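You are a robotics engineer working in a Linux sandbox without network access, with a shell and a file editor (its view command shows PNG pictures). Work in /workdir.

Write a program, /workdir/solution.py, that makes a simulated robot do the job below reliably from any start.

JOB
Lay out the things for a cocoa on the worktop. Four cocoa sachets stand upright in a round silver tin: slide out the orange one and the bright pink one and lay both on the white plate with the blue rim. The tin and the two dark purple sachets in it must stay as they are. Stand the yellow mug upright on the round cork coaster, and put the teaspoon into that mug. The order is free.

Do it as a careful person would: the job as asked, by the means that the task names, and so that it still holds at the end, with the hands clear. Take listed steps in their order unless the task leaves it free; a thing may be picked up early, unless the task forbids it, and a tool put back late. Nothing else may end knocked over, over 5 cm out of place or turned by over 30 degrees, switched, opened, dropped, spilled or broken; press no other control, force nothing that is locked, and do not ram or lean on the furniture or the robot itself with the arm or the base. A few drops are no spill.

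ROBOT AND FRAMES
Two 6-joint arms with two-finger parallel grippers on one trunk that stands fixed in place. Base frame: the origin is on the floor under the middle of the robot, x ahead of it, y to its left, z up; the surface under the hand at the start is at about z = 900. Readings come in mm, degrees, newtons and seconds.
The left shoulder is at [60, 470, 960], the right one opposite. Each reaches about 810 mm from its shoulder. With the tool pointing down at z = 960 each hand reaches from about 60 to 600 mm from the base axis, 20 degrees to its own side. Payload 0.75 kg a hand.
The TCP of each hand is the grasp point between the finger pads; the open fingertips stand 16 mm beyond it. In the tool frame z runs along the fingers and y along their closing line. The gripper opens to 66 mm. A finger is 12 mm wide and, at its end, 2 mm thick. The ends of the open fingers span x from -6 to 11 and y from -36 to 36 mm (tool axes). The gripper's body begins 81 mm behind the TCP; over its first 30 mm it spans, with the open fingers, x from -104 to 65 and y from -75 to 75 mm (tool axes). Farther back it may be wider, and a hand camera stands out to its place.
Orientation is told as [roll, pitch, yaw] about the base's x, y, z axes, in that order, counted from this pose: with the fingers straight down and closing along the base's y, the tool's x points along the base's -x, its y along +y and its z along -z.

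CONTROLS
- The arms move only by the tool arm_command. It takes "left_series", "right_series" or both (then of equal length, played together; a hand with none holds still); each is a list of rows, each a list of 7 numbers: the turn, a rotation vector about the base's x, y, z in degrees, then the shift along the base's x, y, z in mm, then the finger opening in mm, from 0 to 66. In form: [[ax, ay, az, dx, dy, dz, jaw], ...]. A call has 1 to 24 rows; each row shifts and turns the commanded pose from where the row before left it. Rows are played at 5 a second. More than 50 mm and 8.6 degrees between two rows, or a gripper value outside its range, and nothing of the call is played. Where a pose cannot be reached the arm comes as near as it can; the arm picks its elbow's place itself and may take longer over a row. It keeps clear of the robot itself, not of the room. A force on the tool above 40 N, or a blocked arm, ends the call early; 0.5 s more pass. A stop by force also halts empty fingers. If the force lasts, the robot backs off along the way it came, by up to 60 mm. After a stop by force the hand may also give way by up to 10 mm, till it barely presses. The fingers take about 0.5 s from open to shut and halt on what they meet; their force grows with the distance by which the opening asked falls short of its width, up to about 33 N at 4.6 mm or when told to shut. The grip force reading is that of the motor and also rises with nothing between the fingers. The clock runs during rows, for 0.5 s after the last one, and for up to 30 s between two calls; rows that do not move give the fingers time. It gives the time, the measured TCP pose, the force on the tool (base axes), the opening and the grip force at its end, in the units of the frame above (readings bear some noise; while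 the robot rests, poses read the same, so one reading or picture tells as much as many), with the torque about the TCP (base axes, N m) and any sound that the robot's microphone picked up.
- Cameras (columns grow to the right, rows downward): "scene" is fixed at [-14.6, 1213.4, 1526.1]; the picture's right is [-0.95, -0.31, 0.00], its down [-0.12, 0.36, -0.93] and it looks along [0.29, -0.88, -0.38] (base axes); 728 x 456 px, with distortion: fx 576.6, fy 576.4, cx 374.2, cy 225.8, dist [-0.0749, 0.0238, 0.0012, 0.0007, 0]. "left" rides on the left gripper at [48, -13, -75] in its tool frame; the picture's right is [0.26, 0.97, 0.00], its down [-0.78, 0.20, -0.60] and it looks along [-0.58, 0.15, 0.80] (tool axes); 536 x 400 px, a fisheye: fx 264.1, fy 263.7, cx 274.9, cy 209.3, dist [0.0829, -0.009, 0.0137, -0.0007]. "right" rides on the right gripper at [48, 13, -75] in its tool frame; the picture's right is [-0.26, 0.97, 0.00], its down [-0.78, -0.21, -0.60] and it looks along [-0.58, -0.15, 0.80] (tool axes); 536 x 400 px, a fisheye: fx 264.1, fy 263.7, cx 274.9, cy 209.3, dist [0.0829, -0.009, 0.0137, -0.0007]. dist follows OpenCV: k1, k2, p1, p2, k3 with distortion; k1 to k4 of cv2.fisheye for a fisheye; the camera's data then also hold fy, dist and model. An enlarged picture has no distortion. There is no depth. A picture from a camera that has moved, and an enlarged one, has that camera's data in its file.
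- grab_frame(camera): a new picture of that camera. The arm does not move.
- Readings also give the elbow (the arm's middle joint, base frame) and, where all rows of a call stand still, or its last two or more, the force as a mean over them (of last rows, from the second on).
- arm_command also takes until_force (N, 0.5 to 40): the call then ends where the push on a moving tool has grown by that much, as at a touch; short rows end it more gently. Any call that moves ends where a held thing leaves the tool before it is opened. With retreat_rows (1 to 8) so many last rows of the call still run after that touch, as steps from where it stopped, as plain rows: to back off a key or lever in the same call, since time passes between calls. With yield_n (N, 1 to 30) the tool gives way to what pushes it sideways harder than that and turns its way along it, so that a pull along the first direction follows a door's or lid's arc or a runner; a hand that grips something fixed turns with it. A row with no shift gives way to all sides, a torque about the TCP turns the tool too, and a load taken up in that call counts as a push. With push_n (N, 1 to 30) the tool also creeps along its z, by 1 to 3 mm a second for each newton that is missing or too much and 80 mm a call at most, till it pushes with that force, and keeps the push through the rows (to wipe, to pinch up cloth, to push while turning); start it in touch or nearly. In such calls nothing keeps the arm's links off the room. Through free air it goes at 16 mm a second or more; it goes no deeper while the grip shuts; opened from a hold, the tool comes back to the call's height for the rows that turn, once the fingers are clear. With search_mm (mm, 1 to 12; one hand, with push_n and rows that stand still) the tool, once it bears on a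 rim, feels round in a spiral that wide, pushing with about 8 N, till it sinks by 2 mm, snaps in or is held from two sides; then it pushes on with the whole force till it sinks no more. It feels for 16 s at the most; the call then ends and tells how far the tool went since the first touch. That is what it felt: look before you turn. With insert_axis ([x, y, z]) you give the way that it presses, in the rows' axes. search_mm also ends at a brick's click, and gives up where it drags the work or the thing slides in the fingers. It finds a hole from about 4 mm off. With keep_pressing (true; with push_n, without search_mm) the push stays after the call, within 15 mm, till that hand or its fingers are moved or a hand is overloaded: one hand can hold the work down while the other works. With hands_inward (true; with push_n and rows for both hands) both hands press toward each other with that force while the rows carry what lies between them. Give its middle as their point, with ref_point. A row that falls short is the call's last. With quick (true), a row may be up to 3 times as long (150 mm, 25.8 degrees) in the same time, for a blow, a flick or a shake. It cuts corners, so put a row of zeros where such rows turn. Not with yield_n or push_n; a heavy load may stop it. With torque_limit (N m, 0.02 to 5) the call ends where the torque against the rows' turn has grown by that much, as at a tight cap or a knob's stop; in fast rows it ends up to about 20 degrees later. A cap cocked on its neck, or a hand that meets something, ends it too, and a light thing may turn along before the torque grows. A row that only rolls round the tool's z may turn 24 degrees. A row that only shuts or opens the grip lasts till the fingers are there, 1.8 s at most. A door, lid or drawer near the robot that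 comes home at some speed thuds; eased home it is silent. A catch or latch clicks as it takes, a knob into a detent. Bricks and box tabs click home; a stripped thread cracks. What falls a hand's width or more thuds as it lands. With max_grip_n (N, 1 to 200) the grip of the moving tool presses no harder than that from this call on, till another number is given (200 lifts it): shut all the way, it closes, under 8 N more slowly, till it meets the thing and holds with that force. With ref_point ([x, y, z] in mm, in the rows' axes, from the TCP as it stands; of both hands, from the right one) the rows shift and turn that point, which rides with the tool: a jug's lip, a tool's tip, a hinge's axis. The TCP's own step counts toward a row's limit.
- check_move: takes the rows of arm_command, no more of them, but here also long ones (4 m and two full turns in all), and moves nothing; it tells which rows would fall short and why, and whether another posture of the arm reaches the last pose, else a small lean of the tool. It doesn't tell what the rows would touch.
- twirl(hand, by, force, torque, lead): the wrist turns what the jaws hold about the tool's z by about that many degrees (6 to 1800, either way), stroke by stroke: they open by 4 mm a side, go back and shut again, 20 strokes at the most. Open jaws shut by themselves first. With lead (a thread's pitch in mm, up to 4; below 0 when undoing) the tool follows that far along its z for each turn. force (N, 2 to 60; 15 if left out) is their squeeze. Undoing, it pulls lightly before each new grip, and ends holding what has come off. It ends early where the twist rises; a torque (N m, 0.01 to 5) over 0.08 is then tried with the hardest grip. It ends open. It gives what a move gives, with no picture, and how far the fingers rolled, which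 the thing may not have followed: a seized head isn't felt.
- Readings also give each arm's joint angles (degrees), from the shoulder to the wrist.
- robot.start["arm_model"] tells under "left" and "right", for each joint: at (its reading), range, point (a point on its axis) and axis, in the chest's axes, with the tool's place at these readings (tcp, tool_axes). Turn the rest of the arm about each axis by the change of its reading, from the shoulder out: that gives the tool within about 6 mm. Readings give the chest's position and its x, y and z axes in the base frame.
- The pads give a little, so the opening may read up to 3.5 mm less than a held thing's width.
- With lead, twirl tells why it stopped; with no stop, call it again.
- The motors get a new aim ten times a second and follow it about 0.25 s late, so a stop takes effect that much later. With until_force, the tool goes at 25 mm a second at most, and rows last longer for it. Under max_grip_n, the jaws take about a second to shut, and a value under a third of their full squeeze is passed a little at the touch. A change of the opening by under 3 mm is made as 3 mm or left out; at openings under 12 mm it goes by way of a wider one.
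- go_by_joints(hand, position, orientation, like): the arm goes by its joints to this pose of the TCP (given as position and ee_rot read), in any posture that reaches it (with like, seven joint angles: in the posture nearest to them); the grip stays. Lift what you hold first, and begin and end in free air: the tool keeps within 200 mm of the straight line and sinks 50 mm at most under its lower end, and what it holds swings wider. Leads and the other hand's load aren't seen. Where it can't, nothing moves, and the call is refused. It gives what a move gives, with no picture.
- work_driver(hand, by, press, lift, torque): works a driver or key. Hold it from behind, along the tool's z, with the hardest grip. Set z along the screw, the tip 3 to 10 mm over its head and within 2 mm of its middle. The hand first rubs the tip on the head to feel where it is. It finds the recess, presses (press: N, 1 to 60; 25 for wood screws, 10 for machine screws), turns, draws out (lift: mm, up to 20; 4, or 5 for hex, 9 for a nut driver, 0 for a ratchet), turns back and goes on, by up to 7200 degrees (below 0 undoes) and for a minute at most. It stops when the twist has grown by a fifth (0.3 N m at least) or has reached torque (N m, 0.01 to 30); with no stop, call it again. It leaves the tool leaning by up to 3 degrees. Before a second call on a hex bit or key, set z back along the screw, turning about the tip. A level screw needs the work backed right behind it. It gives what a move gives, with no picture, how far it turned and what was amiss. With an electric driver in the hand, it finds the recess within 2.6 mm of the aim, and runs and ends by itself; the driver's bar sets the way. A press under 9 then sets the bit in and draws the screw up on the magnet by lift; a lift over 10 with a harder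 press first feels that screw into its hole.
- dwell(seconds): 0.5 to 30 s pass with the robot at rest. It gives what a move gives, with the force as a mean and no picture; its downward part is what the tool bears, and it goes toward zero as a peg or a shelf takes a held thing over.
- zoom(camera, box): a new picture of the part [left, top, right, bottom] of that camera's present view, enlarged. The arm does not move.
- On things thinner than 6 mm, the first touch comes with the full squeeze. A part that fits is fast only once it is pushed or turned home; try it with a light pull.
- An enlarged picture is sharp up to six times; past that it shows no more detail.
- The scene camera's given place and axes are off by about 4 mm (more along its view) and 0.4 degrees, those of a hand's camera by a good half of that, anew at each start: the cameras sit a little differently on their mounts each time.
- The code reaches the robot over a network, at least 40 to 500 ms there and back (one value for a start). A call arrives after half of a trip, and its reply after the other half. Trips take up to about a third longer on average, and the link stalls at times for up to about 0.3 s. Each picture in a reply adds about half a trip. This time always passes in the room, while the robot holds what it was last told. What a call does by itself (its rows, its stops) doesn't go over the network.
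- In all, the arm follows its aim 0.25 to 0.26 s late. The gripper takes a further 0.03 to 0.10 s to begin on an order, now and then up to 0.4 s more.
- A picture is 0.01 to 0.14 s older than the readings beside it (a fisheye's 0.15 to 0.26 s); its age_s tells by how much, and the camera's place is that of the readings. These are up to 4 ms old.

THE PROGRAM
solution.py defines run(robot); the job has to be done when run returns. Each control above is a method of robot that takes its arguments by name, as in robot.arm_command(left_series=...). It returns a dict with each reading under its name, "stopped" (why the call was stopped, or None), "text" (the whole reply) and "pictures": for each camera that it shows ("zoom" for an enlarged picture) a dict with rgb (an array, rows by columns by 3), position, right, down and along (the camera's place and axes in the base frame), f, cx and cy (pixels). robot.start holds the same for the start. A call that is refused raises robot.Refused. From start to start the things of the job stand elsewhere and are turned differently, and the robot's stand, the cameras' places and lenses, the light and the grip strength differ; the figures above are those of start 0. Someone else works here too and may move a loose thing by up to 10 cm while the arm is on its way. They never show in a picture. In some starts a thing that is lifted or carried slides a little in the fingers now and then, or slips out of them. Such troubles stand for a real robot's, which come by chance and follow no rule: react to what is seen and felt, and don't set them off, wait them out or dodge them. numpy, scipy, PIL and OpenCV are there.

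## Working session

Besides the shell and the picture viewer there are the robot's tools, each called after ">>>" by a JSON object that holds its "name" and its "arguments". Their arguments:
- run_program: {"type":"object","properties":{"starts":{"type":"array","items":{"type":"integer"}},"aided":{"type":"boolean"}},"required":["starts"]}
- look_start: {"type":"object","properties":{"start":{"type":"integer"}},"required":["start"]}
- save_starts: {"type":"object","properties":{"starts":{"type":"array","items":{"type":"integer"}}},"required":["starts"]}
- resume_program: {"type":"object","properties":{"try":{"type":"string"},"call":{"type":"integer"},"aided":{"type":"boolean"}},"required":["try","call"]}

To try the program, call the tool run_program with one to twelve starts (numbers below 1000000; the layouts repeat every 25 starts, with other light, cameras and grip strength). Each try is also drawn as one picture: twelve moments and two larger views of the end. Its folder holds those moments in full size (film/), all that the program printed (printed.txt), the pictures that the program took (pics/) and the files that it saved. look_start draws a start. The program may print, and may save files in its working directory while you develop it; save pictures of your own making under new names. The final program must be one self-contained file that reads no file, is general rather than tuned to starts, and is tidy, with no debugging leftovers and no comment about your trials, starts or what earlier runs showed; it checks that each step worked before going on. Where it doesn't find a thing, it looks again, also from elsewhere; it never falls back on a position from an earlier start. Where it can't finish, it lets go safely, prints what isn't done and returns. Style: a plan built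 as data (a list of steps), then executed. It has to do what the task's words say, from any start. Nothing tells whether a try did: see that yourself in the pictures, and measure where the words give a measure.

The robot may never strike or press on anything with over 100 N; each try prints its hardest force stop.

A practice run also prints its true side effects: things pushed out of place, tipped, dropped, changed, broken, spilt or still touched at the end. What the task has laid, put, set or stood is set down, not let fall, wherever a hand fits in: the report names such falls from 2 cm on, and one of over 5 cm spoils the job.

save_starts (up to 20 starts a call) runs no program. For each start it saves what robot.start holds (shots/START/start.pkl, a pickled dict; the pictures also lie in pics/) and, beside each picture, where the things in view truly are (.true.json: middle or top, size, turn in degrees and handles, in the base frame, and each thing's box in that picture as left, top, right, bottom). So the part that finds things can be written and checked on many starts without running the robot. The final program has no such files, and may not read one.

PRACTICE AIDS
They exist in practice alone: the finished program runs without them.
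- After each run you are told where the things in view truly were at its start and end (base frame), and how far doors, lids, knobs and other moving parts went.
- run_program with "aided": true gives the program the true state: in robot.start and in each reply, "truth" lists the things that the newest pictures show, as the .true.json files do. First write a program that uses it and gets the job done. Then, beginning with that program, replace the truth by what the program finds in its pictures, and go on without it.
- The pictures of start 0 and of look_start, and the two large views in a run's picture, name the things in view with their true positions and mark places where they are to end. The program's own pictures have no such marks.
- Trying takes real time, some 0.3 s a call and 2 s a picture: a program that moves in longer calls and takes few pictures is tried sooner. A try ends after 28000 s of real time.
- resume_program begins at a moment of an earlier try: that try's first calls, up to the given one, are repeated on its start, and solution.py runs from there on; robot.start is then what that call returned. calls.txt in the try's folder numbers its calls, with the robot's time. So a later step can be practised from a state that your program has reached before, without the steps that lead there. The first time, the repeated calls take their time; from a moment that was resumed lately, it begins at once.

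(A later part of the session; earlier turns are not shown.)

```bash
cd /workdir && cat src/f_job.py src/z_run.py
```

```text
# ----------------------------------------------------------------------------------------- the job

# Where each hand looks from at first: x, y, z, heading, tilt, roll.
SURVEY = {
    "right": [(330, -215, 1135, 45, 15, 0), (380, -100, 1140, 68, 43, 180), (410, -290, 1140, 50, 43, 180)],
    "left": [(330, 300, 1125, -40, 10, 30), (350, 320, 1140, -60, 43, 170), (390, 140, 1150, -66, 43, 180)],
}


class Job:
    def __init__(self, robot):
        self.robot = robot
        self.left, self.right = Arm(robot, "left"), Arm(robot, "right")
        self.room = Room((self.left, self.right))
        self.working = self.left        # the arm that is away from home
        self.held = None                # the grasp on the thing in its hand
        self.close_in = False           # whether its fingers are at a thing that has not been lifted clear
        self.doubted = np.zeros(3)      # the place from which a thing last seemed to have gone

    # -- moving

    def move(self, motion):
        """Make a motion. After a stop it goes on only where the stretched arm's friction may be the cause."""
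        for _ in range(3):
            if not motion():
                return
            self.check_hold()
            if self.working.joints[2] > STRETCHED:
                break
        raise Trouble(f"the {self.working.name} arm was stopped")

    def swing(self, joints):
        arm = self.working

        def motion():
            if not arm.aim_known:
                arm.renew_aim()
            return arm.swing(*self.room.route(arm, joints), jaw=None if self.held else OPEN, rest=2)

        self.move(motion)

    def glide(self, *poses, **options):
        def motion():
            nearest = length(origin(np.array(poses)) - origin(self.working.pose)).argmin()
            return self.working.glide(*poses[nearest:], **options)

        self.move(motion)

    def go_home(self):
        self.swing(self.working.home)

    def travel(self, arm, pose):
        """Bring a hand to a pose by a free way, after the other one has stood aside."""
        if arm is not self.working:
            self.go_home()
            self.working = arm
        self.swing(arm.joints_for(pose))

    # -- looking

    def picture(self):
        name = self.working.name
        return Sight(self.working, self.robot.grab_frame(camera=name)["pictures"][name])

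    def look(self):
        sight = self.picture()
        self.room.take_in(sight)
        return sight

    def look_from(self, arm, pose):
        self.travel(arm, pose)
        return self.look()

    def look_at(self, target, distance=200, slant=0, bearing=None):
        """Take a picture of this point, from about this far and this angle from above."""
        arm = self.working if self.held else self.left if target[1] > -10 else self.right
        slants, bearings, spin, distances = combinations(
            (0, 12, 24, 36), range(0, 360, 45), range(0, 360, 15), (distance, distance + 45))
        camera = shift(*target) @ pointing(bearings, slants, spin) @ shift(z=-distances) @ rx(-19)
        poses = camera @ inverse(arm.mount)
        cost = self.room.rate(arm, poses[:, None], OPEN, fine=False, least=18, load=arm.load) + 1.5 * effort(arm, poses)
        cost += ((slants - slant) / (12 if slant else 22)) ** 2 + (distances - distance) / 60
        cost += 3 * ramp(self.room.gap(np.linspace(target, origin(camera), 8)[3:], ("back",)).min(0), 25, 0)
        usable = np.isfinite(cost)
        cost[usable] += self.room.hazard(arm, arm.joints_for(poses[usable]))
        if bearing is not None:
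            cost -= 2 * np.cos(np.radians(bearings - bearing))
        return self.look_from(arm, poses[cheapest(cost, "look at the worktop")])

    def views_of(self, target, distance=200, slant=0):
        """Pictures of a point: the handiest first, then from other sides."""
        for view in ((distance, slant), (distance + 20, max(slant, 24), 45), (distance + 20, max(slant, 24), -45)):
            if sight := safely(self.look_at, target, *view):
                yield sight

    def search(self, find, what, places=()):
        """Look at these places and then all over the worktop, till find gives something."""
        rows = np.linspace(self.room.front + 75, self.room.back - 85, 2)
        everywhere = lattice(rows, (150, 350, -50, -250), [WORKTOP]).reshape(-1, 3)
        for point, distance in [(point, 220) for point in places] + [(point, 260) for point in everywhere]:
            sight = safely(self.look_at, point, distance)
            self.check_hold()
            if sight and (found := find(sight)) is not None:
                return found
        raise Missing(f"the {what} was not found")

    def find_round(self, kind):
        self.search(lambda sight: sight.seen.get(kind), kind, [self.room.at(kind)] if kind in self.room.marks else [])

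    def know(self, kind):
        if kind not in self.room.marks:
            self.find_round(kind)

    def survey(self):
        """Get to know the worktop, the things on it and the errors of both arms."""
        room = self.room
        for arm in room.arms:
            sight = Sight(arm, self.robot.start["pictures"][arm.name])
            find_mount(arm, [sight])
            sight.camera = arm.camera_at(sight.joints)
            room.take_in(sight)
        for arm in (self.right, self.left):
            for station in SURVEY[arm.name]:
                safely(self.look_from, arm, shift(*station[:3]) @ pointing(*station[3:]))
            find_mount(arm, [sight for sight in room.sights if sight.arm is arm])
        room.fryer = find_fryer_handle(room.sights)
        if room.fryer is None:
            room.fryer = safely(self.search, lambda _: find_fryer_handle(room.sights[-4:]), "air fryer")
        for kind in RINGS:
            safely(self.know, kind)
        room.spoon = next((pose for sight in room.sights[::-1] if (pose := find_spoon(sight, room)) is not None), None)

    # -- taking hold and letting go

    def approach(self, plan, see, has_left):
        """Bring the open fingers close to a thing, looking again at each stage. Gives the grasp."""
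        grasp = plan()
        for _ in range(3):
            see(self.look_from(grasp.arm, ready(grasp.pose)))
            grasp = plan()
            if max(map(length, difference(grasp.arm.pose, ready(grasp.pose)))) < 25:
                break
        else:
            self.travel(grasp.arm, ready(grasp.pose))
        self.room.touched()
        self.close_in = True
        grasp.arm.grip(grasp.jaw)
        self.glide(ready(grasp.pose, 0.3), step=14)
        grasp.arm.settle(ready(grasp.pose, 0.3), 2.0)
        expected = origin(grasp.pose @ inverse(grasp.local))
        if has_left(self.picture()) and length(expected - self.doubted) > 5:
            self.doubted = expected
            raise Trouble(f"the {grasp.thing.name} seems to have been moved")
        return grasp

    def close(self, grasp):
        grasp.arm.grip(0, max_grip_n=grasp.thing.force)
        grasp.arm.slipped = False
        self.room.remove(grasp.thing.key)
        self.hold(grasp)
        self.check_hold()

    def pinch_up(self, grasp):
        """Take a flat thing off what it lies on, with the fingertips resting on that."""
        self.glide(raised(grasp.pose, 5), step=6)
        grasp.arm.settle(raised(grasp.pose, 5))
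        grasp.arm.glide(raised(grasp.pose, -4), step=3, learn=False)
        self.close(grasp)
        self.lift(raised(grasp.pose, 15), raised(grasp.pose, 35), step=10)

    def lift(self, *poses, step):
        self.glide(*poses, step=step)
        self.check_hold()
        self.close_in = False

    def hold(self, grasp):
        self.held = grasp
        grasp.arm.load = place(inverse(grasp.local), grasp.thing.points)

    def holds(self):
        arm, grasp = self.working, self.held
        return grasp is not None and not arm.slipped and grasp.width / 3 < arm.opening < grasp.width + 6

    def check_hold(self):
        if self.held and not self.holds():
            raise Trouble(f"the {self.held.thing.name} is not in the hand")

    def let_go(self):
        """Open the fingers and draw them back."""
        arm, grasp = self.working, self.held
        self.held, self.close_in, arm.load = None, False, NOTHING
        self.room.touched()
        if grasp:
            self.room.expect(grasp.thing.key, arm.pose @ inverse(grasp.local))
            arm.grip(grasp.jaw)
        self.glide(ready(arm.pose, 0.4), ready(arm.pose), step=14, learn=False)

    def lower(self, pose, past=0):
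        """Lower the held thing gently to this pose of the tool and let it go."""
        self.check_hold()
        self.glide(raised(pose, 12), step=12)
        self.working.settle(raised(pose, 12), 2.0)
        self.check_hold()
        self.working.glide(raised(pose, -past), step=5, learn=False)
        self.let_go()

    def deliver(self, plan, height, kind, tolerance):
        """Carry the held thing over a round one, see that this is still there, and lower it."""
        confirmed = False
        for _ in range(3):
            pose, expected = plan(), self.room.at(kind)
            self.travel(self.working, raised(pose, height))
            self.working.settle(raised(pose, height), 5.0)
            self.check_hold()
            if confirmed or not ring_has_left(self.picture(), RINGS[kind], expected, tolerance):
                return self.lower(pose)
            self.find_round(kind)
            confirmed = length(self.room.at(kind) - expected) < tolerance
        raise Trouble(f"the {kind} does not stay put")

    def set_aside(self):
        arm, grasp = self.working, self.held._replace(pose=self.working.pose)
        places, cost = free_places(self.room, grasp.thing, place(arm.pose, arm.load).mean(0))
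        cost += setting_down_cost(self.room, grasp, places)
        pose = places[cheapest(cost, f"set the {grasp.thing.name} down")] @ grasp.local
        self.travel(arm, raised(pose, 30))
        self.lower(pose, past=2)

    def sink(self):
        """Set the held thing down on whatever is beneath it."""
        arm = self.working
        poses = raised(arm.pose, -np.arange(0, 400, 4))
        free = self.room.clearance(arm, arm.joints_for(poses), arm.opening, load=arm.load) > 0
        self.lower(poses[max(free.argmin() - 1, 0)])

    def free_hand(self):
        """After trouble: set down what the hand still holds, and draw the hand back."""
        for way in (self.set_aside, self.set_aside, self.sink):
            if self.holds() and not self.close_in:
                safely(way)
        if self.held or self.close_in:
            safely(self.let_go)

    # -- sachets

    def see_tin_contents(self):
        room, standing = self.room, {}
        sights = room.showing("tin")
        if not sights:
            raise Trouble("the tin was not seen")
        for name in ("pink", "orange", "purple", "purple too"):
            pose = find_standing(name, room.at("tin"), sights, [standing[key] for key in standing if key == "purple"])
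            if pose is not None:
                standing[name] = pose
        room.sachets = standing | {name: pose for name, pose in room.sachets.items() if not is_standing(pose)}

    def take_sachet(self, name):
        room = self.room
        self.know("plate")
        if name not in room.sachets or is_standing(room.sachets[name]):
            if not room.showing("tin"):
                self.find_round("tin")
            self.see_tin_contents()
        if name in room.sachets and is_standing(room.sachets[name]):
            self.take_standing(name)
        else:
            self.take_lying(name)

    def take_standing(self, name):
        room, arm = self.room, self.left

        def see(_):
            self.see_tin_contents()
            if name not in room.sachets:
                raise Trouble(f"the {name} sachet is not in the tin")

        grasp = self.approach(partial(grasp_standing, room, arm, name), see,
                              lambda sight: sachet_has_left(sight, name, room.sachets[name]))
        self.glide(grasp.pose, step=6)
        arm.settle(grasp.pose)
        sachet = room.sachets[name]
        self.close(grasp._replace(local=inverse(sachet) @ arm.pose))
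        start = arm.pose
        self.glide(drawn_out(sachet, 0.25) @ start, step=8)
        self.check_hold()
        self.lift(drawn_out(sachet) @ start, step=12)

    def take_lying(self, name):
        room = self.room
        places = [beneath(origin(room.sachets.pop(name) @ shift(z=-70)))] if name in room.sachets else []
        room.sachets[name] = self.search(lambda sight: find_lying(name, sight, room), f"{name} sachet", places)

        def see(sight):
            if (pose := find_lying(name, sight, room)) is not None:
                room.sachets[name] = pose

        self.pinch_up(self.approach(partial(grasp_lying, room, name), see,
                                    lambda sight: sachet_has_left(sight, name, room.sachets[name])))

    def lay_sachet(self, name):
        self.deliver(lambda: sachet_laying(self.room, self.held, name), 45, "plate", 11)

    def sachet_on_plate(self, name):
        room = self.room
        for sight in self.views_of(room.at("plate"), 230):
            pose = find_lying(name, sight, room)
            if pose is not None:
                room.sachets[name] = pose
                if "plate" in sight.seen:
                    return length((place(pose, sachet_points(name)) - room.at("plate"))[:, :2]).max() < PLATE_RADIUS + 6
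        return False

    # -- mug

    def take_mug(self):
        room = self.room
        self.know("coaster")
        self.find_round("mug")

        def has_left(sight):
            return ring_has_left(sight, RINGS["mug"], room.at("mug"), 7)

        def see(sight):
            if "mug" not in sight.seen and has_left(sight):
                raise Trouble("the mug seems to have been moved")

        grasp = self.approach(partial(grasp_mug, room), see, has_left)
        self.glide(grasp.pose, step=8)
        grasp.arm.settle(grasp.pose, 2.0)
        self.close(grasp)

    def see_mug_in_hand(self):
        grasp, mug = self.held, self.working.pose @ inverse(self.held.local)
        found = find_ring(self.picture(), RINGS["mug"]._replace(height=mug[2, 3] - WORKTOP, slant=70))
        if found is not None and length(found[0] - origin(mug)) < 16:
            self.hold(grasp._replace(local=inverse(shift(*found[0] - origin(mug)) @ mug) @ self.working.pose))

    def stand_mug(self):
        arm, grasp = self.working, self.held
        ways, cost = mug_ways(self.room, grasp.pose @ inverse(grasp.local))
        way = ways[cheapest(cost + carrying_cost(self.room, arm, ways @ grasp.local, grasp.jaw), "carry the mug")]
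        self.lift(way[0] @ grasp.local, step=8)
        arm.settle(way[0] @ grasp.local, 3.0)
        self.check_hold()
        self.glide(*way[1:-1] @ grasp.local, step=20)
        self.see_mug_in_hand()
        self.lower(way[-1] @ self.held.local, past=4)

    def mug_on_coaster(self):
        room = self.room
        if not any({"mug", "coaster"} <= set(sight.seen)
                   for sight in self.views_of(room.at("coaster") + [0, 0, 50], 220, slant=24)):
            self.find_round("mug")
            self.find_round("coaster")
        return length((room.at("mug") - room.at("coaster"))[:2]) < 11

    # -- spoon

    def pick_spoon(self):
        room = self.room
        places = [] if room.spoon is None else [beneath(origin(room.spoon @ shift(SPOON_LENGTH / 2)))]
        room.spoon = self.search(lambda sight: find_spoon(sight, room), "spoon", places)

        def see(sight):
            pose = find_spoon(sight, room)
            room.spoon = fit_spoon(room.spoon, sight) if pose is None else pose

        self.pinch_up(self.approach(partial(grasp_spoon, room), see, lambda sight: spoon_has_left(sight, room.spoon)))

    def take_spoon(self):
        """Pick the spoon up by its handle; one that lies awkwardly is first laid more handily."""
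        self.know("mug")
        for _ in range(3):
            self.pick_spoon()
            if np.isfinite(spoon_insertions(self.room, self.working, self.held.local)[1]).any():
                return
            self.set_aside()
        raise Trouble("no pinch on the spoon suits the mug")

    def put_spoon(self):
        def plan():
            poses, cost = spoon_insertions(self.room, self.working, self.held.local)
            return poses[cheapest(cost + effort(self.working, poses), "put the spoon into the mug")]

        self.deliver(plan, 108, "mug", 9)

    def spoon_in_mug(self):
        room = self.room
        for sight in self.views_of(room.at("mug"), 200):
            if "mug" in sight.seen and (pose := find_spoon_in(room.at("mug"), sight)) is not None:
                room.spoon = pose
                return True
        return False


# ---------------------------------------------------------------------------------------- the plan

# Each step: what it is to bring about, how the thing is taken and put, and how the result is checked.
Step = namedtuple("Step", "goal take put done arguments")
PLAN = [
    Step("the pink sachet on the plate", Job.take_sachet, Job.lay_sachet, Job.sachet_on_plate, ("pink",)),
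    Step("the orange sachet on the plate", Job.take_sachet, Job.lay_sachet, Job.sachet_on_plate, ("orange",)),
    Step("the mug on the coaster", Job.take_mug, Job.stand_mug, Job.mug_on_coaster, ()),
    Step("the spoon in the mug", Job.take_spoon, Job.put_spoon, Job.spoon_in_mug, ()),
]
ATTEMPTS = 5    # at one step
ROUNDS = 2      # through the plan


def attempt(job, action, arguments):
    """Gives the trouble that the action ran into, if any; the hand is then empty and clear."""
    try:
        action(job, *arguments)
    except Exception as trouble:
        print(f"Trouble: {trouble}.")
        job.free_hand()
        return trouble


def is_done(job, step):
    return safely(step.done, job, *step.arguments)


def carry_out(job, step):
    for _ in range(ATTEMPTS):
        trouble = attempt(job, step.take, step.arguments)
        if isinstance(trouble, Missing):
            return
        if trouble is None:
            attempt(job, step.put, step.arguments)
            if is_done(job, step):
                return


def run(robot):
    job = Job(robot)
    safely(job.survey)
    pending = PLAN
    for _ in range(ROUNDS):
        for step in pending:
            carry_out(job, step)
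        pending = [step for step in PLAN[::-1] if not is_done(job, step)][::-1]
        if not pending:
            break
    safely(job.go_home)
    print("Not done: " + ", ".join(step.goal for step in pending) + "." if pending else "All done.")
```

```bash
cd /workdir && cat src/c_find.py; cat sim.py | head -150; cat tplan.py
```

```text
# ----------------------------------------------------------------------- sachets, spoon and handle

def sachet_length(name):
    return SACHET_LENGTH[name.split()[0]]


def is_standing(sachet):
    return sachet[2, 2] > 0.7


def sachet_points(name):
    return lattice((-12, 12), (-5, 5), np.linspace(0, -sachet_length(name), 8)).reshape(-1, 3)


def sachet_edges(extent, rounding):
    """Samples on the edges of a sachet's top part: points, the way to the next, and the two faces."""
    half = np.array([SACHET_WIDTH, SACHET_THICKNESS, extent]) / 2
    core, axes, samples = half - rounding, np.eye(3), []
    for axis, count in enumerate((6, 3, 12)):
        run = axes[axis] * 2 * core[axis] / count
        for one, other in zip(*combinations((-1, 1), (-1, 1))):
            faces = one * axes[axis - 1], other * axes[axis - 2]
            middle = core * sum(faces) - half * axes[2]
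            if sum(faces)[2] >= 0 or extent > 100:
                samples += [(middle + (k - (count - 1) / 2) * run, run, *faces) for k in range(count)]
    return np.swapaxes(samples, 0, 1)


def sachet_match(name, extent, poses, sights, blur, rounding=2.0):
    """For how many mm the outline of a sachet's top part follows the edge of its colour."""
    points, run, one, other = sachet_edges(extent, rounding)
    colour, total = name.split()[0], 0
    for sight in sights:
        rays = unit(points - origin(inverse(poses) @ sight.camera)[:, None])
        across = np.cross(run, rays)
        on_outline = (rays * one).sum(-1) * (rays * other).sum(-1) < 0
        outward = unit(across) * np.sign((across * (one + other)).sum(-1))[..., None]
        (inner, _), (outer, visible) = (
            sight.sample(place(poses, points + outward * (rounding + side)), colour, "open") for side in (-blur, blur))
        total = total + (on_outline * length(across) * visible * (inner - outer)).sum(1)
        end, visible = sight.sample(place(poses, np.linspace([-9, 0, -1], [9, 0, -1], 5)), colour, "open")
        total = total - 25 * (visible * ramp(end, 0.6, 0.2)).mean(1)
    return total / len(sights)


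def fit_sachet(name, extent, pose, sights, spread, strain):
    """The pose near this one that matches the pictures best, and how well it does."""
    for blur, scale in ((2.2, 1.0), (0.9, 0.4)):
        def score(steps):
            poses = pose @ nudge(steps)
            return sachet_match(name, extent, poses, sights, blur) - strain(poses)
        pose = pose @ nudge(climb(score, scale * np.array(spread), rounds=9, count=160))
    return pose, sachet_match(name, extent, pose[None], sights, 1.8)[0]


def find_standing(name, tin, sights, taken=()):
    """The sachet of this colour among those standing in the tin, or None."""
    size, extent = sachet_length(name), 30
    x, y, heading = combinations(np.arange(-36, 37, 3), np.arange(-36, 37, 3), range(0, 180, 20))
    upright = (shift(tin[0] + x, tin[1] + y, TIN_FLOOR + size) @ rz(heading))[np.hypot(x, y) < 38]
    bearing, lean, skew, heading = combinations(range(0, 360, 8), (10, 19, 28), (-20, 0, 20), range(0, 180, 45))
    on_rim = (shift(*tin) @ rz(bearing) @ shift(TIN_RADIUS - 9) @ rz(skew) @ ry(lean) @ rz(heading)
              @ shift(z=size - (TIN_TOP - TIN_FLOOR) / np.cos(np.radians(lean))))
    poses = np.concatenate([upright, on_rim])
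    for other in taken:
        poses = poses[length(origin(poses) - origin(other)) > 20]

    def strain(poses):
        foot = origin(poses @ shift(z=-size))
        lean = np.minimum(length(poses[:, :2, 2]), 0.15)
        return (((foot[:, 2] - TIN_FLOOR) / (3.0 if "purple" in name else 0.7)) ** 2 + 30 * lean
                + np.maximum(length(foot[:, :2] - tin[:2]) - 34, 0) ** 2)

    pose = poses[(sachet_match(name, extent, poses, sights, 2.5) - strain(poses)).argmax()]
    pose, match = fit_sachet(name, extent, pose, sights, (2.5, 2.5, 2, 4, 4, 12), strain)
    return pose if match > 12 else None


def find_lying(name, sight, room):
    """The sachet of this colour lying on the worktop or the plate, or None."""
    plane = lattice(np.arange(room.front, room.back + 60, 2), np.arange(-450, 620, 2), [WORKTOP + 14])[:, :, 0]
    cue, visible = sight.sample(plane, name, "open")
    coloured = (cue * visible > 0.35) & room.in_view(sight, plane)
    labels, count = ndimage.label(ndimage.binary_closing(coloured, iterations=3))
    if not count:
        return None
    patch = plane[labels == np.bincount(labels.ravel())[1:].argmax() + 1]
    if len(patch) < 200:
        return None
    middle, along = patch.mean(0), np.linalg.eigh(np.cov(patch[:, :2].T))[1][:, 1]
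    size = sachet_length(name)
    ends = np.array([middle + side * size / 2 * np.r_[along, 0] for side in (-1, 1)])
    found = []
    for roll, half in ((90, SACHET_THICKNESS / 2), (0, SACHET_WIDTH / 2)):
        def strain(poses):
            spine = place(poses, np.linspace(0, -size, 8)[:, None] * [0, 0, 1])
            rest = (spine[..., 2] - room.ground(spine)).min(1) - half
            return (rest / 2.5) ** 2 + 150 * poses[:, 2, 0 if roll else 1] ** 2
        pose = (shift(middle[0], middle[1], room.ground(ends).mean() + half) @ rz(angle_of(along[1], along[0]))
                @ ry(90) @ rz(roll) @ shift(z=size / 2))
        found.append(fit_sachet(name, size, pose, [sight], (4, 4, 8, 2.5, 2.5, 3), strain))
    pose, match = max(found, key=lambda each: each[1])
    return pose if match > 70 else None


def spoon_outline():
    """Points on the outline of a spoon whose handle ends at the origin, and the outward directions."""
    x, side = combinations(np.linspace(3, 90, 26), (-1, 1))
    bowl = circle(30)[np.r_[0:14, 17:30]]
    points = np.r_[np.c_[x, side * spoon_width(x) / 2, np.full(52, 2)],
                   [[0, y, 2] for y in (-4, 0, 4)],
                   bowl * [20, 13.6, 0] + [114, 0, 7]]
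    return points, unit(np.r_[np.c_[0.05 + 0 * x, side, 0 * x], [[-1, 0, 0]] * 3, bowl * [13.6, 20, 0]])


def spoon_width(from_end):
    return 14.6 - 0.098 * from_end


def spoon_match(poses, sight, blur):
    """How much of a spoon's outline in these poses lies on steps or lines of brightness (0 to 1)."""
    points, outward = spoon_outline()
    (inner, _), (middle, _), (outer, visible) = (
        sight.sample(place(poses, points + side * outward), "shade", "open") for side in (-blur, 0, blur))
    contrast = np.abs(inner - outer) + np.abs(middle - (inner + outer) / 2)
    return (visible * contrast / (contrast + 0.12) + (1 - visible) * 0.3).mean(-1)


def fit_spoon(pose, sight):
    """The place near this one where a lying spoon matches the picture best."""
    def moved(steps):
        return pose @ shift(70) @ nudge(steps) @ shift(-70)

    for blur, spread in ((2.0, 2.0), (1.0, 0.8)):
        pose = moved(climb(lambda steps: spoon_match(moved(steps), sight, blur),
                           spread * np.array([1, 1, 0, 0, 0, 1]), rounds=9))
    return pose


def spoon_has_left(sight, pose):
    found = fit_spoon(pose, sight)
    along, aside, _ = origin(inverse(pose) @ found @ shift(30)) - [30, 0, 0]
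    return abs(along) > 7 or abs(aside) > 4 or spoon_match(found[None], sight, 1.2)[0] < 0.42


def find_spoon(sight, room):
    """The spoon lying on the worktop, or None."""
    cell, reach = 1.5, 54
    plane = lattice(np.arange(room.front - 20, room.back + 30, cell), np.arange(-330, 480, cell), [WORKTOP + 4])[:, :, 0]
    shade, pale, visible = sight.sample(plane, "shade", "pale", "open")
    usable = (visible > 0.9) & room.in_view(sight, plane) & (plane[..., 0] > room.front + 2)
    along_x, along_y = np.gradient(shade)
    steepness = along_x ** 2 + along_y ** 2
    edges = [cv2.GaussianBlur(np.float32(usable * part / (steepness + 0.025 ** 2)), (0, 0), 0.9)
             for part in (along_x ** 2 - along_y ** 2, 2 * along_x * along_y)]
    calm = np.where(usable, pale * ramp(cv2.blur(steepness, (3, 3)), 0.05 ** 2, 0.02 ** 2), 0.6)
    edges, calm = np.pad(edges, ((0, 0), (reach, reach), (reach, reach))), np.pad(np.float32(calm), reach)
    points, outward = spoon_outline()
    in_bowl, on_left = points[:, 0] > 92, points[:, 1] > 0
    points = points - [SPOON_LENGTH / 2, 0, 0]

    def gather(image, offsets, weights):
        return sum(np.float32(weight / len(offsets)) * image[i:i + len(plane), j:j + plane.shape[1]]
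                   for (i, j, _), weight in zip(np.rint(offsets / cell).astype(int) + reach, weights))

    best, pose = 0.0, None
    for heading in range(0, 360, 3):
        outline, around = place(rz(heading), points), place(rz(heading), (points + 9 * outward)[::3])
        doubled = np.radians(2 * (angle_of(outward[:, 1], outward[:, 0]) + heading))
        parts = [np.maximum(gather(edges[0], outline[part], np.cos(doubled[part]))
                            + gather(edges[1], outline[part], np.sin(doubled[part])), 0)
                 for part in (in_bowl & on_left, in_bowl & ~on_left, ~in_bowl & on_left, ~in_bowl & ~on_left)]
        votes = np.sqrt(np.sqrt(np.prod(parts, 0))) * gather(calm, around, np.ones(len(around))) ** 2
        if votes.max() > best:
            best, (x, y, _) = votes.max(), plane.reshape(-1, 3)[votes.argmax()]
            pose = shift(x, y, WORKTOP) @ rz(heading) @ shift(-SPOON_LENGTH / 2)
    return fit_spoon(pose, sight) if best > 0.28 else None


def find_spoon_in(mug, sight):
    """The spoon leaning in the mug, or None. From above its handle is a plain strip across the rim."""
    bearing, skew = combinations(range(0, 360, 2), range(-40, 41, 10))
    crossings = shift(*mug) @ rz(bearing) @ shift(MUG_WALL / 2 - MUG_RADIUS) @ rz(skew)
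    strips = place(crossings, lattice(np.linspace(-8, 10, 13), (-9, -2, 0, 2, 9), [0]).reshape(-1, 3))
    light, warmth, visible = np.reshape(sight.sample(strips, "light", "warmth", "open"), (3, -1, 13, 5))
    variation = np.abs(np.diff(light, 2, 1)).sum(1) / 2 + np.ptp(warmth, axis=1)
    plainness = 1 - variation[:, 1:4].mean(1) / (variation[:, [0, 4]].min(1) + 0.02)
    plainness[visible.min((1, 2)) < 0.5] = 0
    return crossings[plainness.argmax()] @ shift(5) @ ry(65) @ shift(-40) if plainness.max() > 0.7 else None


def find_handle(mug, sights):
    """The heading of the mug's handle, or None."""
    headings = np.arange(0, 360, 3)
    loop = np.array([(46, -16), (55, -17), (64, -21), (70, -30), (72, -40), (68, -52), (58, -62)])
    total, seen = 0, 0
    for sight in sights:
        (on, visible), (left, _), (right, _) = (
            sight.sample(mug + place(rz(headings), np.insert(loop, 1, side, 1)), "yellow", "open")
            for side in (0, -11, 11))
        total, seen = total + (visible * (on - (left + right) / 2)).sum(1), seen + visible.sum(1)
    share = ndimage.gaussian_filter1d(total / (seen + 2), 1, mode="wrap")
    return float(headings[share.argmax()]) if share.max() > 0.2 else None


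def sachet_has_left(sight, name, pose):
    """Whether the picture shows something else where the sachet's top part should be."""
    extent = 16 if is_standing(pose) else sachet_length(name)
    cue, visible = sight.sample(place(pose, lattice((-6, 0, 6), [0], np.linspace(-3, 3 - extent, 8)).reshape(-1, 3)),
                                name, "open")
    return visible.sum() > 8 and ((cue > 0.2) * visible).sum() < 0.6 * visible.sum()


def find_fryer_handle(sights):
    """The place under the air fryer's dark upright grip, which juts out over the worktop, or None."""
    places = lattice(np.arange(400, 510, 5), np.arange(-300, 560, 5), [WORKTOP]).reshape(-1, 1, 3)
    bar = lattice([0], (-6, 6), np.linspace(45, 115, 5)).reshape(-1, 3)
    shares = []
    for offset in ((0, 0, 0), (-36, 0, 0), (-12, 36, 0), (-12, -36, 0)):
        dark, visible = np.stack([sight.sample(places + bar + offset, "dark", "open") for sight in sights], -1)
        shares.append(((dark * visible).sum((1, 2)) + 3) / (visible.sum((1, 2)) + 6))
    score = 2 * shares[0] - 1 - np.mean(shares[1:], 0)
    return places[score.argmax(), 0] if score.max() > 0.38 else None
"kinematic stand-in with ideal perception and injected troubles: exercises the control flow.  sim.py MODE starts"
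import dv,sys,time,traceback,builtins
from dv import *
from tplan import y0_of
G=dv.__dict__
class Sim:
    class Refused(Exception): pass
    def __init__(s,n,mode):
        s.rng=np.random.default_rng(n);s.mode=mode;s.start=start_of(n);s.r=dict(s.start);s.a={h:Arm(s,h) for h in('left','right')};s.p={h:a.links(a.joints)[2] for h,a in s.a.items()};s.t=0;s.calls=0;s.pics=0
        th=layout(n);T=ringtruth(th)
        if 'tin' not in T: T['tin']=np.array([420,y0_of(th)])
        s.w={k:shift(*T[k],900+RINGS[k].height) for k in RINGS};s.w['mug']=s.w['mug']@rz(th['mug'][0]['yaw']);t=th['teaspoon'][0];s.w['spoon']=shift(*t['centre'][:2],900)@rz(t['yaw'])@shift(-67)
        for k,a,L in (('pink',113,141),('orange',203,135),('purple',293,141),('purple too',23,135)): s.w[k]=shift(*T['tin'],904+L)@rz(a)@shift(23)@rz(90)
        s.fryer=np.array([456,T['tin'][1]+200,900.]);s.held=None;s.done=set();s.ev=[]
    def room(s):
        r=Room(tuple(s.a.values()));r.atlas.front.place[0]=262;r.fryer=s.fryer;r.marks={k:Landmark(k,origin(s.w[k])) for k in RINGS};r.handle=angle_of(s.w['mug'][1,0],s.w['mug'][0,0]);r.spoon=s.w['spoon'];return r
    def free(s,k,mid,spread,heading=None):
        r=s.room();r.remove(k);th=dict(mug=MUG,spoon=SPOON).get(k) or (sachet_thing(k) if k in SACHET_LENGTH else Thing(k,k,cylinder(RINGS[k].radius+10*(k=='plate'),0),shift(z=[RINGS[k].height]),0))
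        for i in range(3000):
            d=s.rng.uniform(-1,1,2)*(spread+i/10);p=shift(*mid[:2]+d,900)@rz(s.rng.uniform(0,360) if heading is None else heading)@th.rests[0];P=place(p,th.points)
            if heading is not None and not 30<length(d)<100: continue
            if r.gap(P).min()>3 and P[:,0].mean()>290 and all(length((P-r.at(q))[:,:2]).min()>RINGS[q].radius+12 for q in('plate','coaster') if q!=k): return p
        return s.w[k]
    def drop(s,slip):
        k,h,loc=s.held;s.held=None;p=s.p[h]@loc
        if k=='mug': p[2,3]=992 if length((origin(p)-origin(s.w['coaster']))[:2])<50 else 987;s.w[k]=p
        elif k=='spoon' and p[2,0]<-.7 and length((origin(p@shift(134))-origin(s.w['mug']))[:2])<25: s.w[k]=s.w['mug']@shift(-30)@ry(65)@shift(-40)
        elif k!='spoon' and p[2,2]>.9 and origin(p@shift(z=-140))[2]<1015: s.w[k]=shift(p[0,3],p[1,3],904+sachet_length(k))@rz(angle_of(p[1,0],p[0,0]))
        elif not slip and k=='spoon': s.w[k]=shift(p[0,3],p[1,3],900)@rz(angle_of(p[1,0],p[0,0]))
        elif not slip: s.w[k]=shift(p[0,3],p[1,3],s.room().ground(origin(p))+5)@rz(angle_of(p[1,2],p[0,2]))@ry(90)@rz(90)
        else: s.w[k]=s.free(k,origin(p@(shift(67) if k=='spoon' else shift(z=-70))),20)
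        if slip: s.ev.append('slip %s %s'%(k,origin(s.w[k]).round()))
    def rep(s,stopped=None):
        r=dict(s.r,stopped=stopped,text='',time=s.t);r.pop('pictures');s.calls+=1
        for h,p in s.p.items():
            r[h+'_position']=origin(p);r[h+'_ee_rot']=Rotation.from_matrix((p@ry(180))[:3,:3]).as_euler('xyz',degrees=True);r[h+'_joint angles']=np.insert(s.a[h].solve(p),2,0)
        return r
    def go_by_joints(s,hand,position,orientation,like=None): s.p[hand]=nudge(np.r_[position,orientation])@ry(180);return s.rep()
    def arm_command(s,**k):
        for h in s.p:
            for row in k.get(h+'_series',[]):
                assert length(row[:3])<8.6 and length(row[3:6])<50
                p=s.p[h].copy();p[:3,:3]=Rotation.from_rotvec(row[:3],degrees=True).as_matrix()@p[:3,:3];p[:3,3]+=row[3:6];s.p[h]=p;s.t+=.2
                if s.held and s.held[1]==h:
                    n=s.held[0];s.w[n]=p@s.held[2]
                    if row[6]>0: s.drop(False)
                    elif 's' in s.mode and n not in s.done and length(row[3:6])>1 and s.rng.random()<.06:
                        s.done.add(n);s.drop(True);s.r[h+'_opening']=0;return s.rep('the held thing left the tool')
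                    else: continue
                s.r[h+'_opening']=row[6]
                if row[6]==0:
                    g=JOB.approached
                    if g and length(origin(s.w[g.thing.key]@g.local)-origin(p))<14: s.held=(g.thing.key,h,inverse(p)@s.w[g.thing.key]);s.r[h+'_opening']=g.width
                if 'd' in s.mode:
                    for n in ('mug','spoon','plate','coaster'):
                        if 'd'+n not in s.done and length(origin(s.w[n])-origin(p))<110 and not (s.held and s.held[0]==n):
                            s.done.add('d'+n)
                            if s.rng.random()<.5 and (n in('mug','spoon') or s.held):
                                old=s.w[n];s.w[n]=s.free(n,origin(old@shift(67*(n=='spoon'))),70,angle_of(old[1,0],old[0,0]));s.ev.append('moved %s %s'%(n,origin(s.w[n]).round()))
        s.t+=.5;return s.rep()
    def grab_frame(s,camera): s.pics+=1;return dict(pictures={camera:None})
class FS:
    def __init__(s,arm,pic): s.arm,s.joints,s.seen=arm,arm.joints,{};s.camera=arm.camera_at(s.joints)
    def sees(s,p): v=unit(p-origin(s.camera));return v@s.camera[:3,2]>.62 and v[2]<-.55
def take_in(self,sight):
    self.atlas.front.place[0]=262
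    for k in RINGS:
        p=origin(S.w[k]).copy()
        if sight.sees(p):
            if k not in self.marks or length(self.marks[k].place-p)>2: self.marks[k]=Landmark(k,p)
            sight.seen[k]=self.marks[k]
            if k=='mug': self.handle=angle_of(S.w[k][1,0],S.w[k][0,0])
    self.sights.append(sight)
Room.take_in=take_in
held=lambda k: S.held and S.held[0]==k
G.update(Sight=FS,find_mount=lambda *a:None,find_fryer_handle=lambda s:S.fryer,find_ring=lambda *a:None,
  find_standing=lambda n,*a: S.w[n] if is_standing(S.w[n]) else None,
  find_lying=lambda n,s,r: S.w[n] if not is_standing(S.w[n]) and s.sees(origin(S.w[n]@shift(z=-70))) else None,
  find_spoon=lambda s,r: S.w['spoon'] if S.w['spoon'][2,3]<920 and s.sees(origin(S.w['spoon']@shift(67))) else None,
  find_spoon_in=lambda m,s: S.w['spoon'] if S.w['spoon'][2,3]>960 and length(origin(S.w['spoon'])-m)<80 else None,
  fit_spoon=lambda p,s:p, spoon_has_left=lambda s,p: length(origin(p)-origin(S.w['spoon']))>7,
  sachet_has_left=lambda s,n,p: length(origin(p)-origin(S.w[n]))>7,
  ring_has_left=lambda s,g,m,t: length((m-origin(S.w[[k for k in RINGS if RINGS[k]==g][0]]))[:2])>t)
_init=Job.__init__
def init(s,r):
    global JOB;JOB=s;s.approached=None;_init(s,r)
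    for a in s.room.arms: a.lag[:,0]=0;a.lag[:,1]=.02
Job.__init__=init
_ap=Job.approach
def ap(s,*a): s.approached=_ap(s,*a);return s.approached
Job.approach=ap
def pr(*a):
    S.ev.append(a[0].replace('Trouble: ','!'));e=sys.exc_info()[1]
    if e is not None and not isinstance(e,Trouble): traceback.print_exc()
G['print']=pr
exec(open('/workdir/src/z_run.py').read(),G)
for n in map(int,sys.argv[2:]):
    S=Sim(n,sys.argv[1]);t=time.time();G['run'](S);print(n,*S.ev,'| t%.0f calls %d pics %d cpu %.0f'%(S.t,S.calls,S.pics,time.time()-t),flush=True)
from dv import *
def y0_of(th):
    for n,d in (('air fryer timer',188),('air fryer basket',200),('mini oven timer',452),('toaster lever',-160),('air fryer',200),('toaster browning dial',-190),('mini oven door',656)):
        if n in th: return th[n][0]['centre'][1]-d
def world(s,rng=None):
    th=layout(s);T=ringtruth(th)
    if 'tin' not in T: T['tin']=np.array([420,y0_of(th)])
    job=Job(Stub(start_of(s)));room=job.room;room.atlas.front.place[0]=262
    for k,g in RINGS.items(): room.marks[k]=Landmark(k,np.r_[T[k],900+g.height].astype(float))
    room.fryer=np.array([456,T['tin'][1]+200,900.])
    room.handle=th['mug'][0]['yaw'];t=th['teaspoon'][0];room.spoon=shift(*t['centre'][:2],900)@rz(t['yaw'])@shift(-67)
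    for n,a,L in (('pink',113,141),('orange',203,135),('purple',293,141),('purple too',23,135)): room.sachets[n]=shift(*T['tin'],904+L)@rz(a)@shift(23)@rz(90)
    for a in room.arms: a.joints=a.home
    return job,room
def desc(p):
    z=p[:3,2];az=angle_of(z[1],z[0]);t=np.degrees(np.arccos(np.clip(-z[2],-1,1)));M=inverse(pointing(az,t,0))@p
    return '%s h%.0f t%.0f r%.0f'%(origin(p).round().astype(int),az,t,angle_of(M[1,0],M[0,0]))
def carry(room,g,goal):
    a=g.arm;a.load=place(inverse(g.local),g.thing.points);a.jaw=0;a.opening=g.width;q=[a.joints,*room.route(a,a.joints_for(goal))]
    P=np.concatenate([np.linspace(x,y,15) for x,y in zip(q,q[1:])]);M=place(a.tool_at(P),a.load).mean(1);c=room.clearance(a,P,g.width,load=a.load)
    a.load=NOTHING;a.joints=q[-1];return '[x%.0f-%.0f z%.0f c%.0f]'%(M[:,0].min(),M[:,0].max(),M[:,2].max(),c.min())
def q3(g,p=None): return 'q%.0f'%g.arm.joints_for(g.pose if p is None else p)[2]
def sachets(job,room,o):
    L=job.left
    for n in ('pink','orange'):
        g=grasp_standing(room,L,n);p=g.pose;room.remove(n);q=L.joints;L.joints=L.joints_for(raised(p,149));lay=sachet_laying(room,g,n);S=lay@inverse(g.local)
        c=carry(room,g,raised(lay,45));room.expect(n,S);L.joints=q
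        o+=[desc(p)[16:],q3(g,raised(p,149)),'w%d'%g.width,c,desc(lay)[13:],'e%.0f p%.0f r%.0f|'%(np.degrees(np.arcsin(abs(S[2,0]))),np.degrees(np.arcsin(S[2,2])),length(origin(S@shift(z=-70))[:2]-room.at('plate')[:2]))]
def mug(job,room,o):
    g=grasp_mug(room);W,c=mug_ways(room,g.pose@inverse(g.local));c=c+carrying_cost(room,g.arm,W@g.local,30);w=W[c.argmin()];o+=[g.arm.name[0],desc(g.pose)[16:],'c%.0f'%c.min()]
    room.expect('mug',w[-1])
def spoon(job,room,o):
    for n in ('pink','orange'):
        if is_standing(room.sachets[n]): room.remove(n)
    for k in range(3):
        g=grasp_spoon(room);o+=['|',g.arm.name[0],'at%.0f'%((14.6-g.width)/.098),desc(g.pose)[13:],q3(g),'c%.0f'%approach_cost(room,g.arm,g.pose[None],26,g.ignore)[0]]
        near=origin(room.spoon@shift(67));room.remove('spoon');P,cc=spoon_insertions(room,g.arm,g.local);g.arm.joints=g.arm.joints_for(raised(g.pose,35))
        if np.isfinite(cc.min()): p=P[(cc+effort(g.arm,P)).argmin()];o+=[carry(room,g,raised(p,108)),desc(p)[16:],q3(g,p),'c%.0f'%cc.min()];break
        pl,aw=free_places(room,SPOON,near);sp=pl[cheapest(aw+setting_down_cost(room,g,pl),'x')];o+=[carry(room,g,raised(sp@g.local,30)),'down',origin(sp@shift(67))[:2],'%.0f'%angle_of(sp[1,0],sp[0,0]),q3(g,sp@g.local)];room.spoon=sp
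if __name__=='__main__':
  for s in map(int,sys.argv[2:]) if sys.argv[2:] else range(25):
    try: job,room=world(s)
    except KeyError as e: print(s,'missing',e);continue
    t0=time.time();o=[]
    try:
      if 's' in sys.argv[1]: sachets(job,room,o)
      if 'm' in sys.argv[1]: mug(job,room,o);spoon(job,room,o)
    except Trouble as e: o.append(str(e))
    print(s,*o,'%.0fs'%(time.time()-t0),flush=True)
```

```bash
cd /workdir && python3 an.py '009_start5' | head -80; cat runs/009_start5/printed.txt | head -40; cat devhooks.py devtail.py
```

```text
009_start5
  #29 sachet141 in hand [-51.   4.  50.] -> [-54.  -1.  49.] tilt 0 at [ 409.   70. 1125.] open 21.8
  #30 sachet141 in hand [-54.  -1.  49.] -> [-53.  -9.  42.] tilt 87 at [333. 396. 962.] open 21.4
  #33 side plate in hand [-45. -32.  58.] -> [-50. -32.  48.] tilt 0 at [354. 394. 910.] open 21.1
  #50 sachet135 in hand [-50.   3.  46.] -> [-52.  -2.  44.] tilt 3 at [ 404.   41. 1124.] open 8.6
  #51 sachet135 in hand [-52.  -2.  44.] -> [-49. -14.  38.] tilt 84 at [375. 386. 976.] open 8.6
  #54 side plate in hand [-42.  19.  56.] -> [-46.  13.  47.] tilt 0 at [354. 394. 910.] open 8.6
  #54 sachet141 in hand [-49.  33.  43.] -> [-53.  27.  33.] tilt 89 at [335. 397. 917.] open 8.6
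  #55 sachet135 free [375. 389. 930.] -> [375. 386. 924.] tilt 89 yaw -16.0 (released)
  #92 teaspoon free [305.  76. 934.] -> [305.  82. 904.] tilt 0 yaw -88.0 (released)
  #116 teaspoon in hand [-35.  -2.  30.] -> [-33.  -8.  28.] tilt 98 at [ 376.   -1. 1252.] open 12.9
  #117 teaspoon in hand [-33.  -8.  28.] -> [-29.  -3.  27.] tilt 98 at [ 435.  -92. 1084.] open 12.9
  #119 teaspoon in hand [-29.  -3.  27.] -> [-28.   1.  27.] tilt 98 at [432. -94. 993.] open 12.9
  #120 mug in hand [-70. -16.  35.] -> [-55. -15.  32.] tilt 0 at [436. -79. 949.] open 12.9
  #121 teaspoon free [432. -94. 978.] -> [425. -95. 964.] tilt 131 yaw -5.0 (released)
  #92 t=186 arm_command: stopped in row 3 (left hand): the held thing left the tool; the commanded pose is now the measured one []
Trouble: the spoon is not in the hand.
All done.
real 777 s, cpu 42 s, robot 280 s, 137 calls


def _desc(p):
    z=p[:3,2];az=angle_of(z[1],z[0]);t=np.degrees(np.arccos(np.clip(-z[2],-1,1)));M=inverse(pointing(az,t,0))@p
    return '%s h%.0f t%.0f r%.0f'%(origin(p).round().astype(int),az,t,angle_of(M[1,0],M[0,0]))
_F=open('dev.txt','w')
def dbg(*a): print('#%d'%(len(ROB.log)-1),*a,file=_F,flush=True)
def _hook(cls,name,after):
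    f=getattr(cls,name)
    def g(self,*a,**k):
        try: r=f(self,*a,**k)
        except Trouble as e: dbg(name,'TROUBLE',e);raise
        after(self,r,*a,**k);return r
    setattr(cls,name,g)
_hook(Arm,'glide',lambda s,r,*g,**k: dbg(' glide',s.name[0],_desc(g[-1]),'err',origin(s.pose)-origin(g[-1]),'o',s.opening,'STOP' if r else ''))
_hook(Arm,'grip',lambda s,r,j,**k: dbg(' grip',s.name[0],j,'->',s.opening,'N',ROB.log[-1][2][s.name+'_gripper_force']))
_hook(Job,'travel',lambda s,r,a,p,**k: dbg('travel',a.name[0],_desc(p),'err',origin(a.pose)-origin(p),'o',a.opening,'q3 %.0f'%a.joints[2]))
_hook(Job,'look',lambda s,r: dbg('look',{k:v.place.round().astype(int).tolist() for k,v in r.seen.items()},s.room.handle))
_hook(Job,'picture',lambda s,r: setattr(ROB,'snaps',getattr(ROB,'__dict__').get('snaps',[])+[dict(call=len(ROB.log)-1,arm=r.arm.name,camera=r.camera,pose=r.arm.pose,mount=r.arm.mount.copy(),joints=r.joints,opening=r.opening,held=s.held and (s.held.thing.name,s.held.local),spoon=s.room.spoon,sachets=dict(s.room.sachets),marks={k:v.place.copy() for k,v in s.room.marks.items()},handle=s.room.handle,close_in=s.close_in,fryer=s.room.fryer)]) or _pickle.dump(ROB.snaps,open('snaps.pkl','wb')))
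_hook(Job,'hold',lambda s,r,g: dbg('HOLD',g.thing.name,'w%.1f'%g.width,origin(g.arm.pose@inverse(g.local))))
for _n in ('free_hand','set_aside','sink','let_go'): _hook(Job,_n,lambda s,r,_n=_n: dbg(_n))
import sys as _sys,builtins as _b
def print(*a,**k):
    _b.print(*a,**k)
    if 'file' not in k and str(a[0]).startswith('Trouble'):
        dbg(*a);e=_sys.exc_info()[1]
        if e is not None and not isinstance(e,Trouble): _b.print(_tb.format_exc()[-900:])
_hook(Job,'survey',lambda s,r: dbg('SURVEY fryer',s.room.fryer,'front',s.room.front,'spoon',None if s.room.spoon is None else origin(s.room.spoon)))



# ======================================================================= development wrapper
import pickle as _pickle, time as _time, traceback as _tb
np.set_printoptions(precision=1, suppress=True, linewidth=200)
class _Logged:
    def __init__(s, robot):
        s._r = robot; s.start = robot.start; s.Refused = robot.Refused; s.log = [('start', {}, robot.start)]; s.truth = {}; s.note(robot.start); s.t = 0
    def note(s, r):
        if 'time' in r: s.t = r['time']
        seen = {}
        for t in r.get('truth') or []: seen.setdefault(t['name'], []).append(t)
        s.truth.update(seen)
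    def __getattr__(s, name):
        def call(**kw):
            try: r = getattr(s._r, name)(**kw)
            except s.Refused as e:
                print('  REFUSED', name, e); s.log.append((name, kw, {'refused': str(e)})); raise
            s.log.append((name, kw, r)); s.note(r)
            ex = [l for l in r['text'].split('\n') if l and not l.startswith(('left_', 'right_', 'chest', 'time', 'taken', 'stops so far', 'stopped in row')) and 'allow a turn' not in l]
            if r['stopped'] or ex: print('  #%d t=%.0f %s: %s %s' % (len(s.log) - 1, s.t, name, r['stopped'], str(ex)[:300]))
            return r
        return call
_run = run
def run(robot):
    global ROB
    ROB = _Logged(robot); t = _time.time()
    try: _run(ROB)
    except Exception: print(_tb.format_exc())
    finally:
        print('real %.0f s, cpu %.0f s, robot %.0f s, %d calls' % (_time.time() - t, _time.process_time(), ROB.t, len(ROB.log)))
        if getattr(robot, 'offline', False) is not True: _pickle.dump(ROB.log, open('log.pkl', 'wb'))
```

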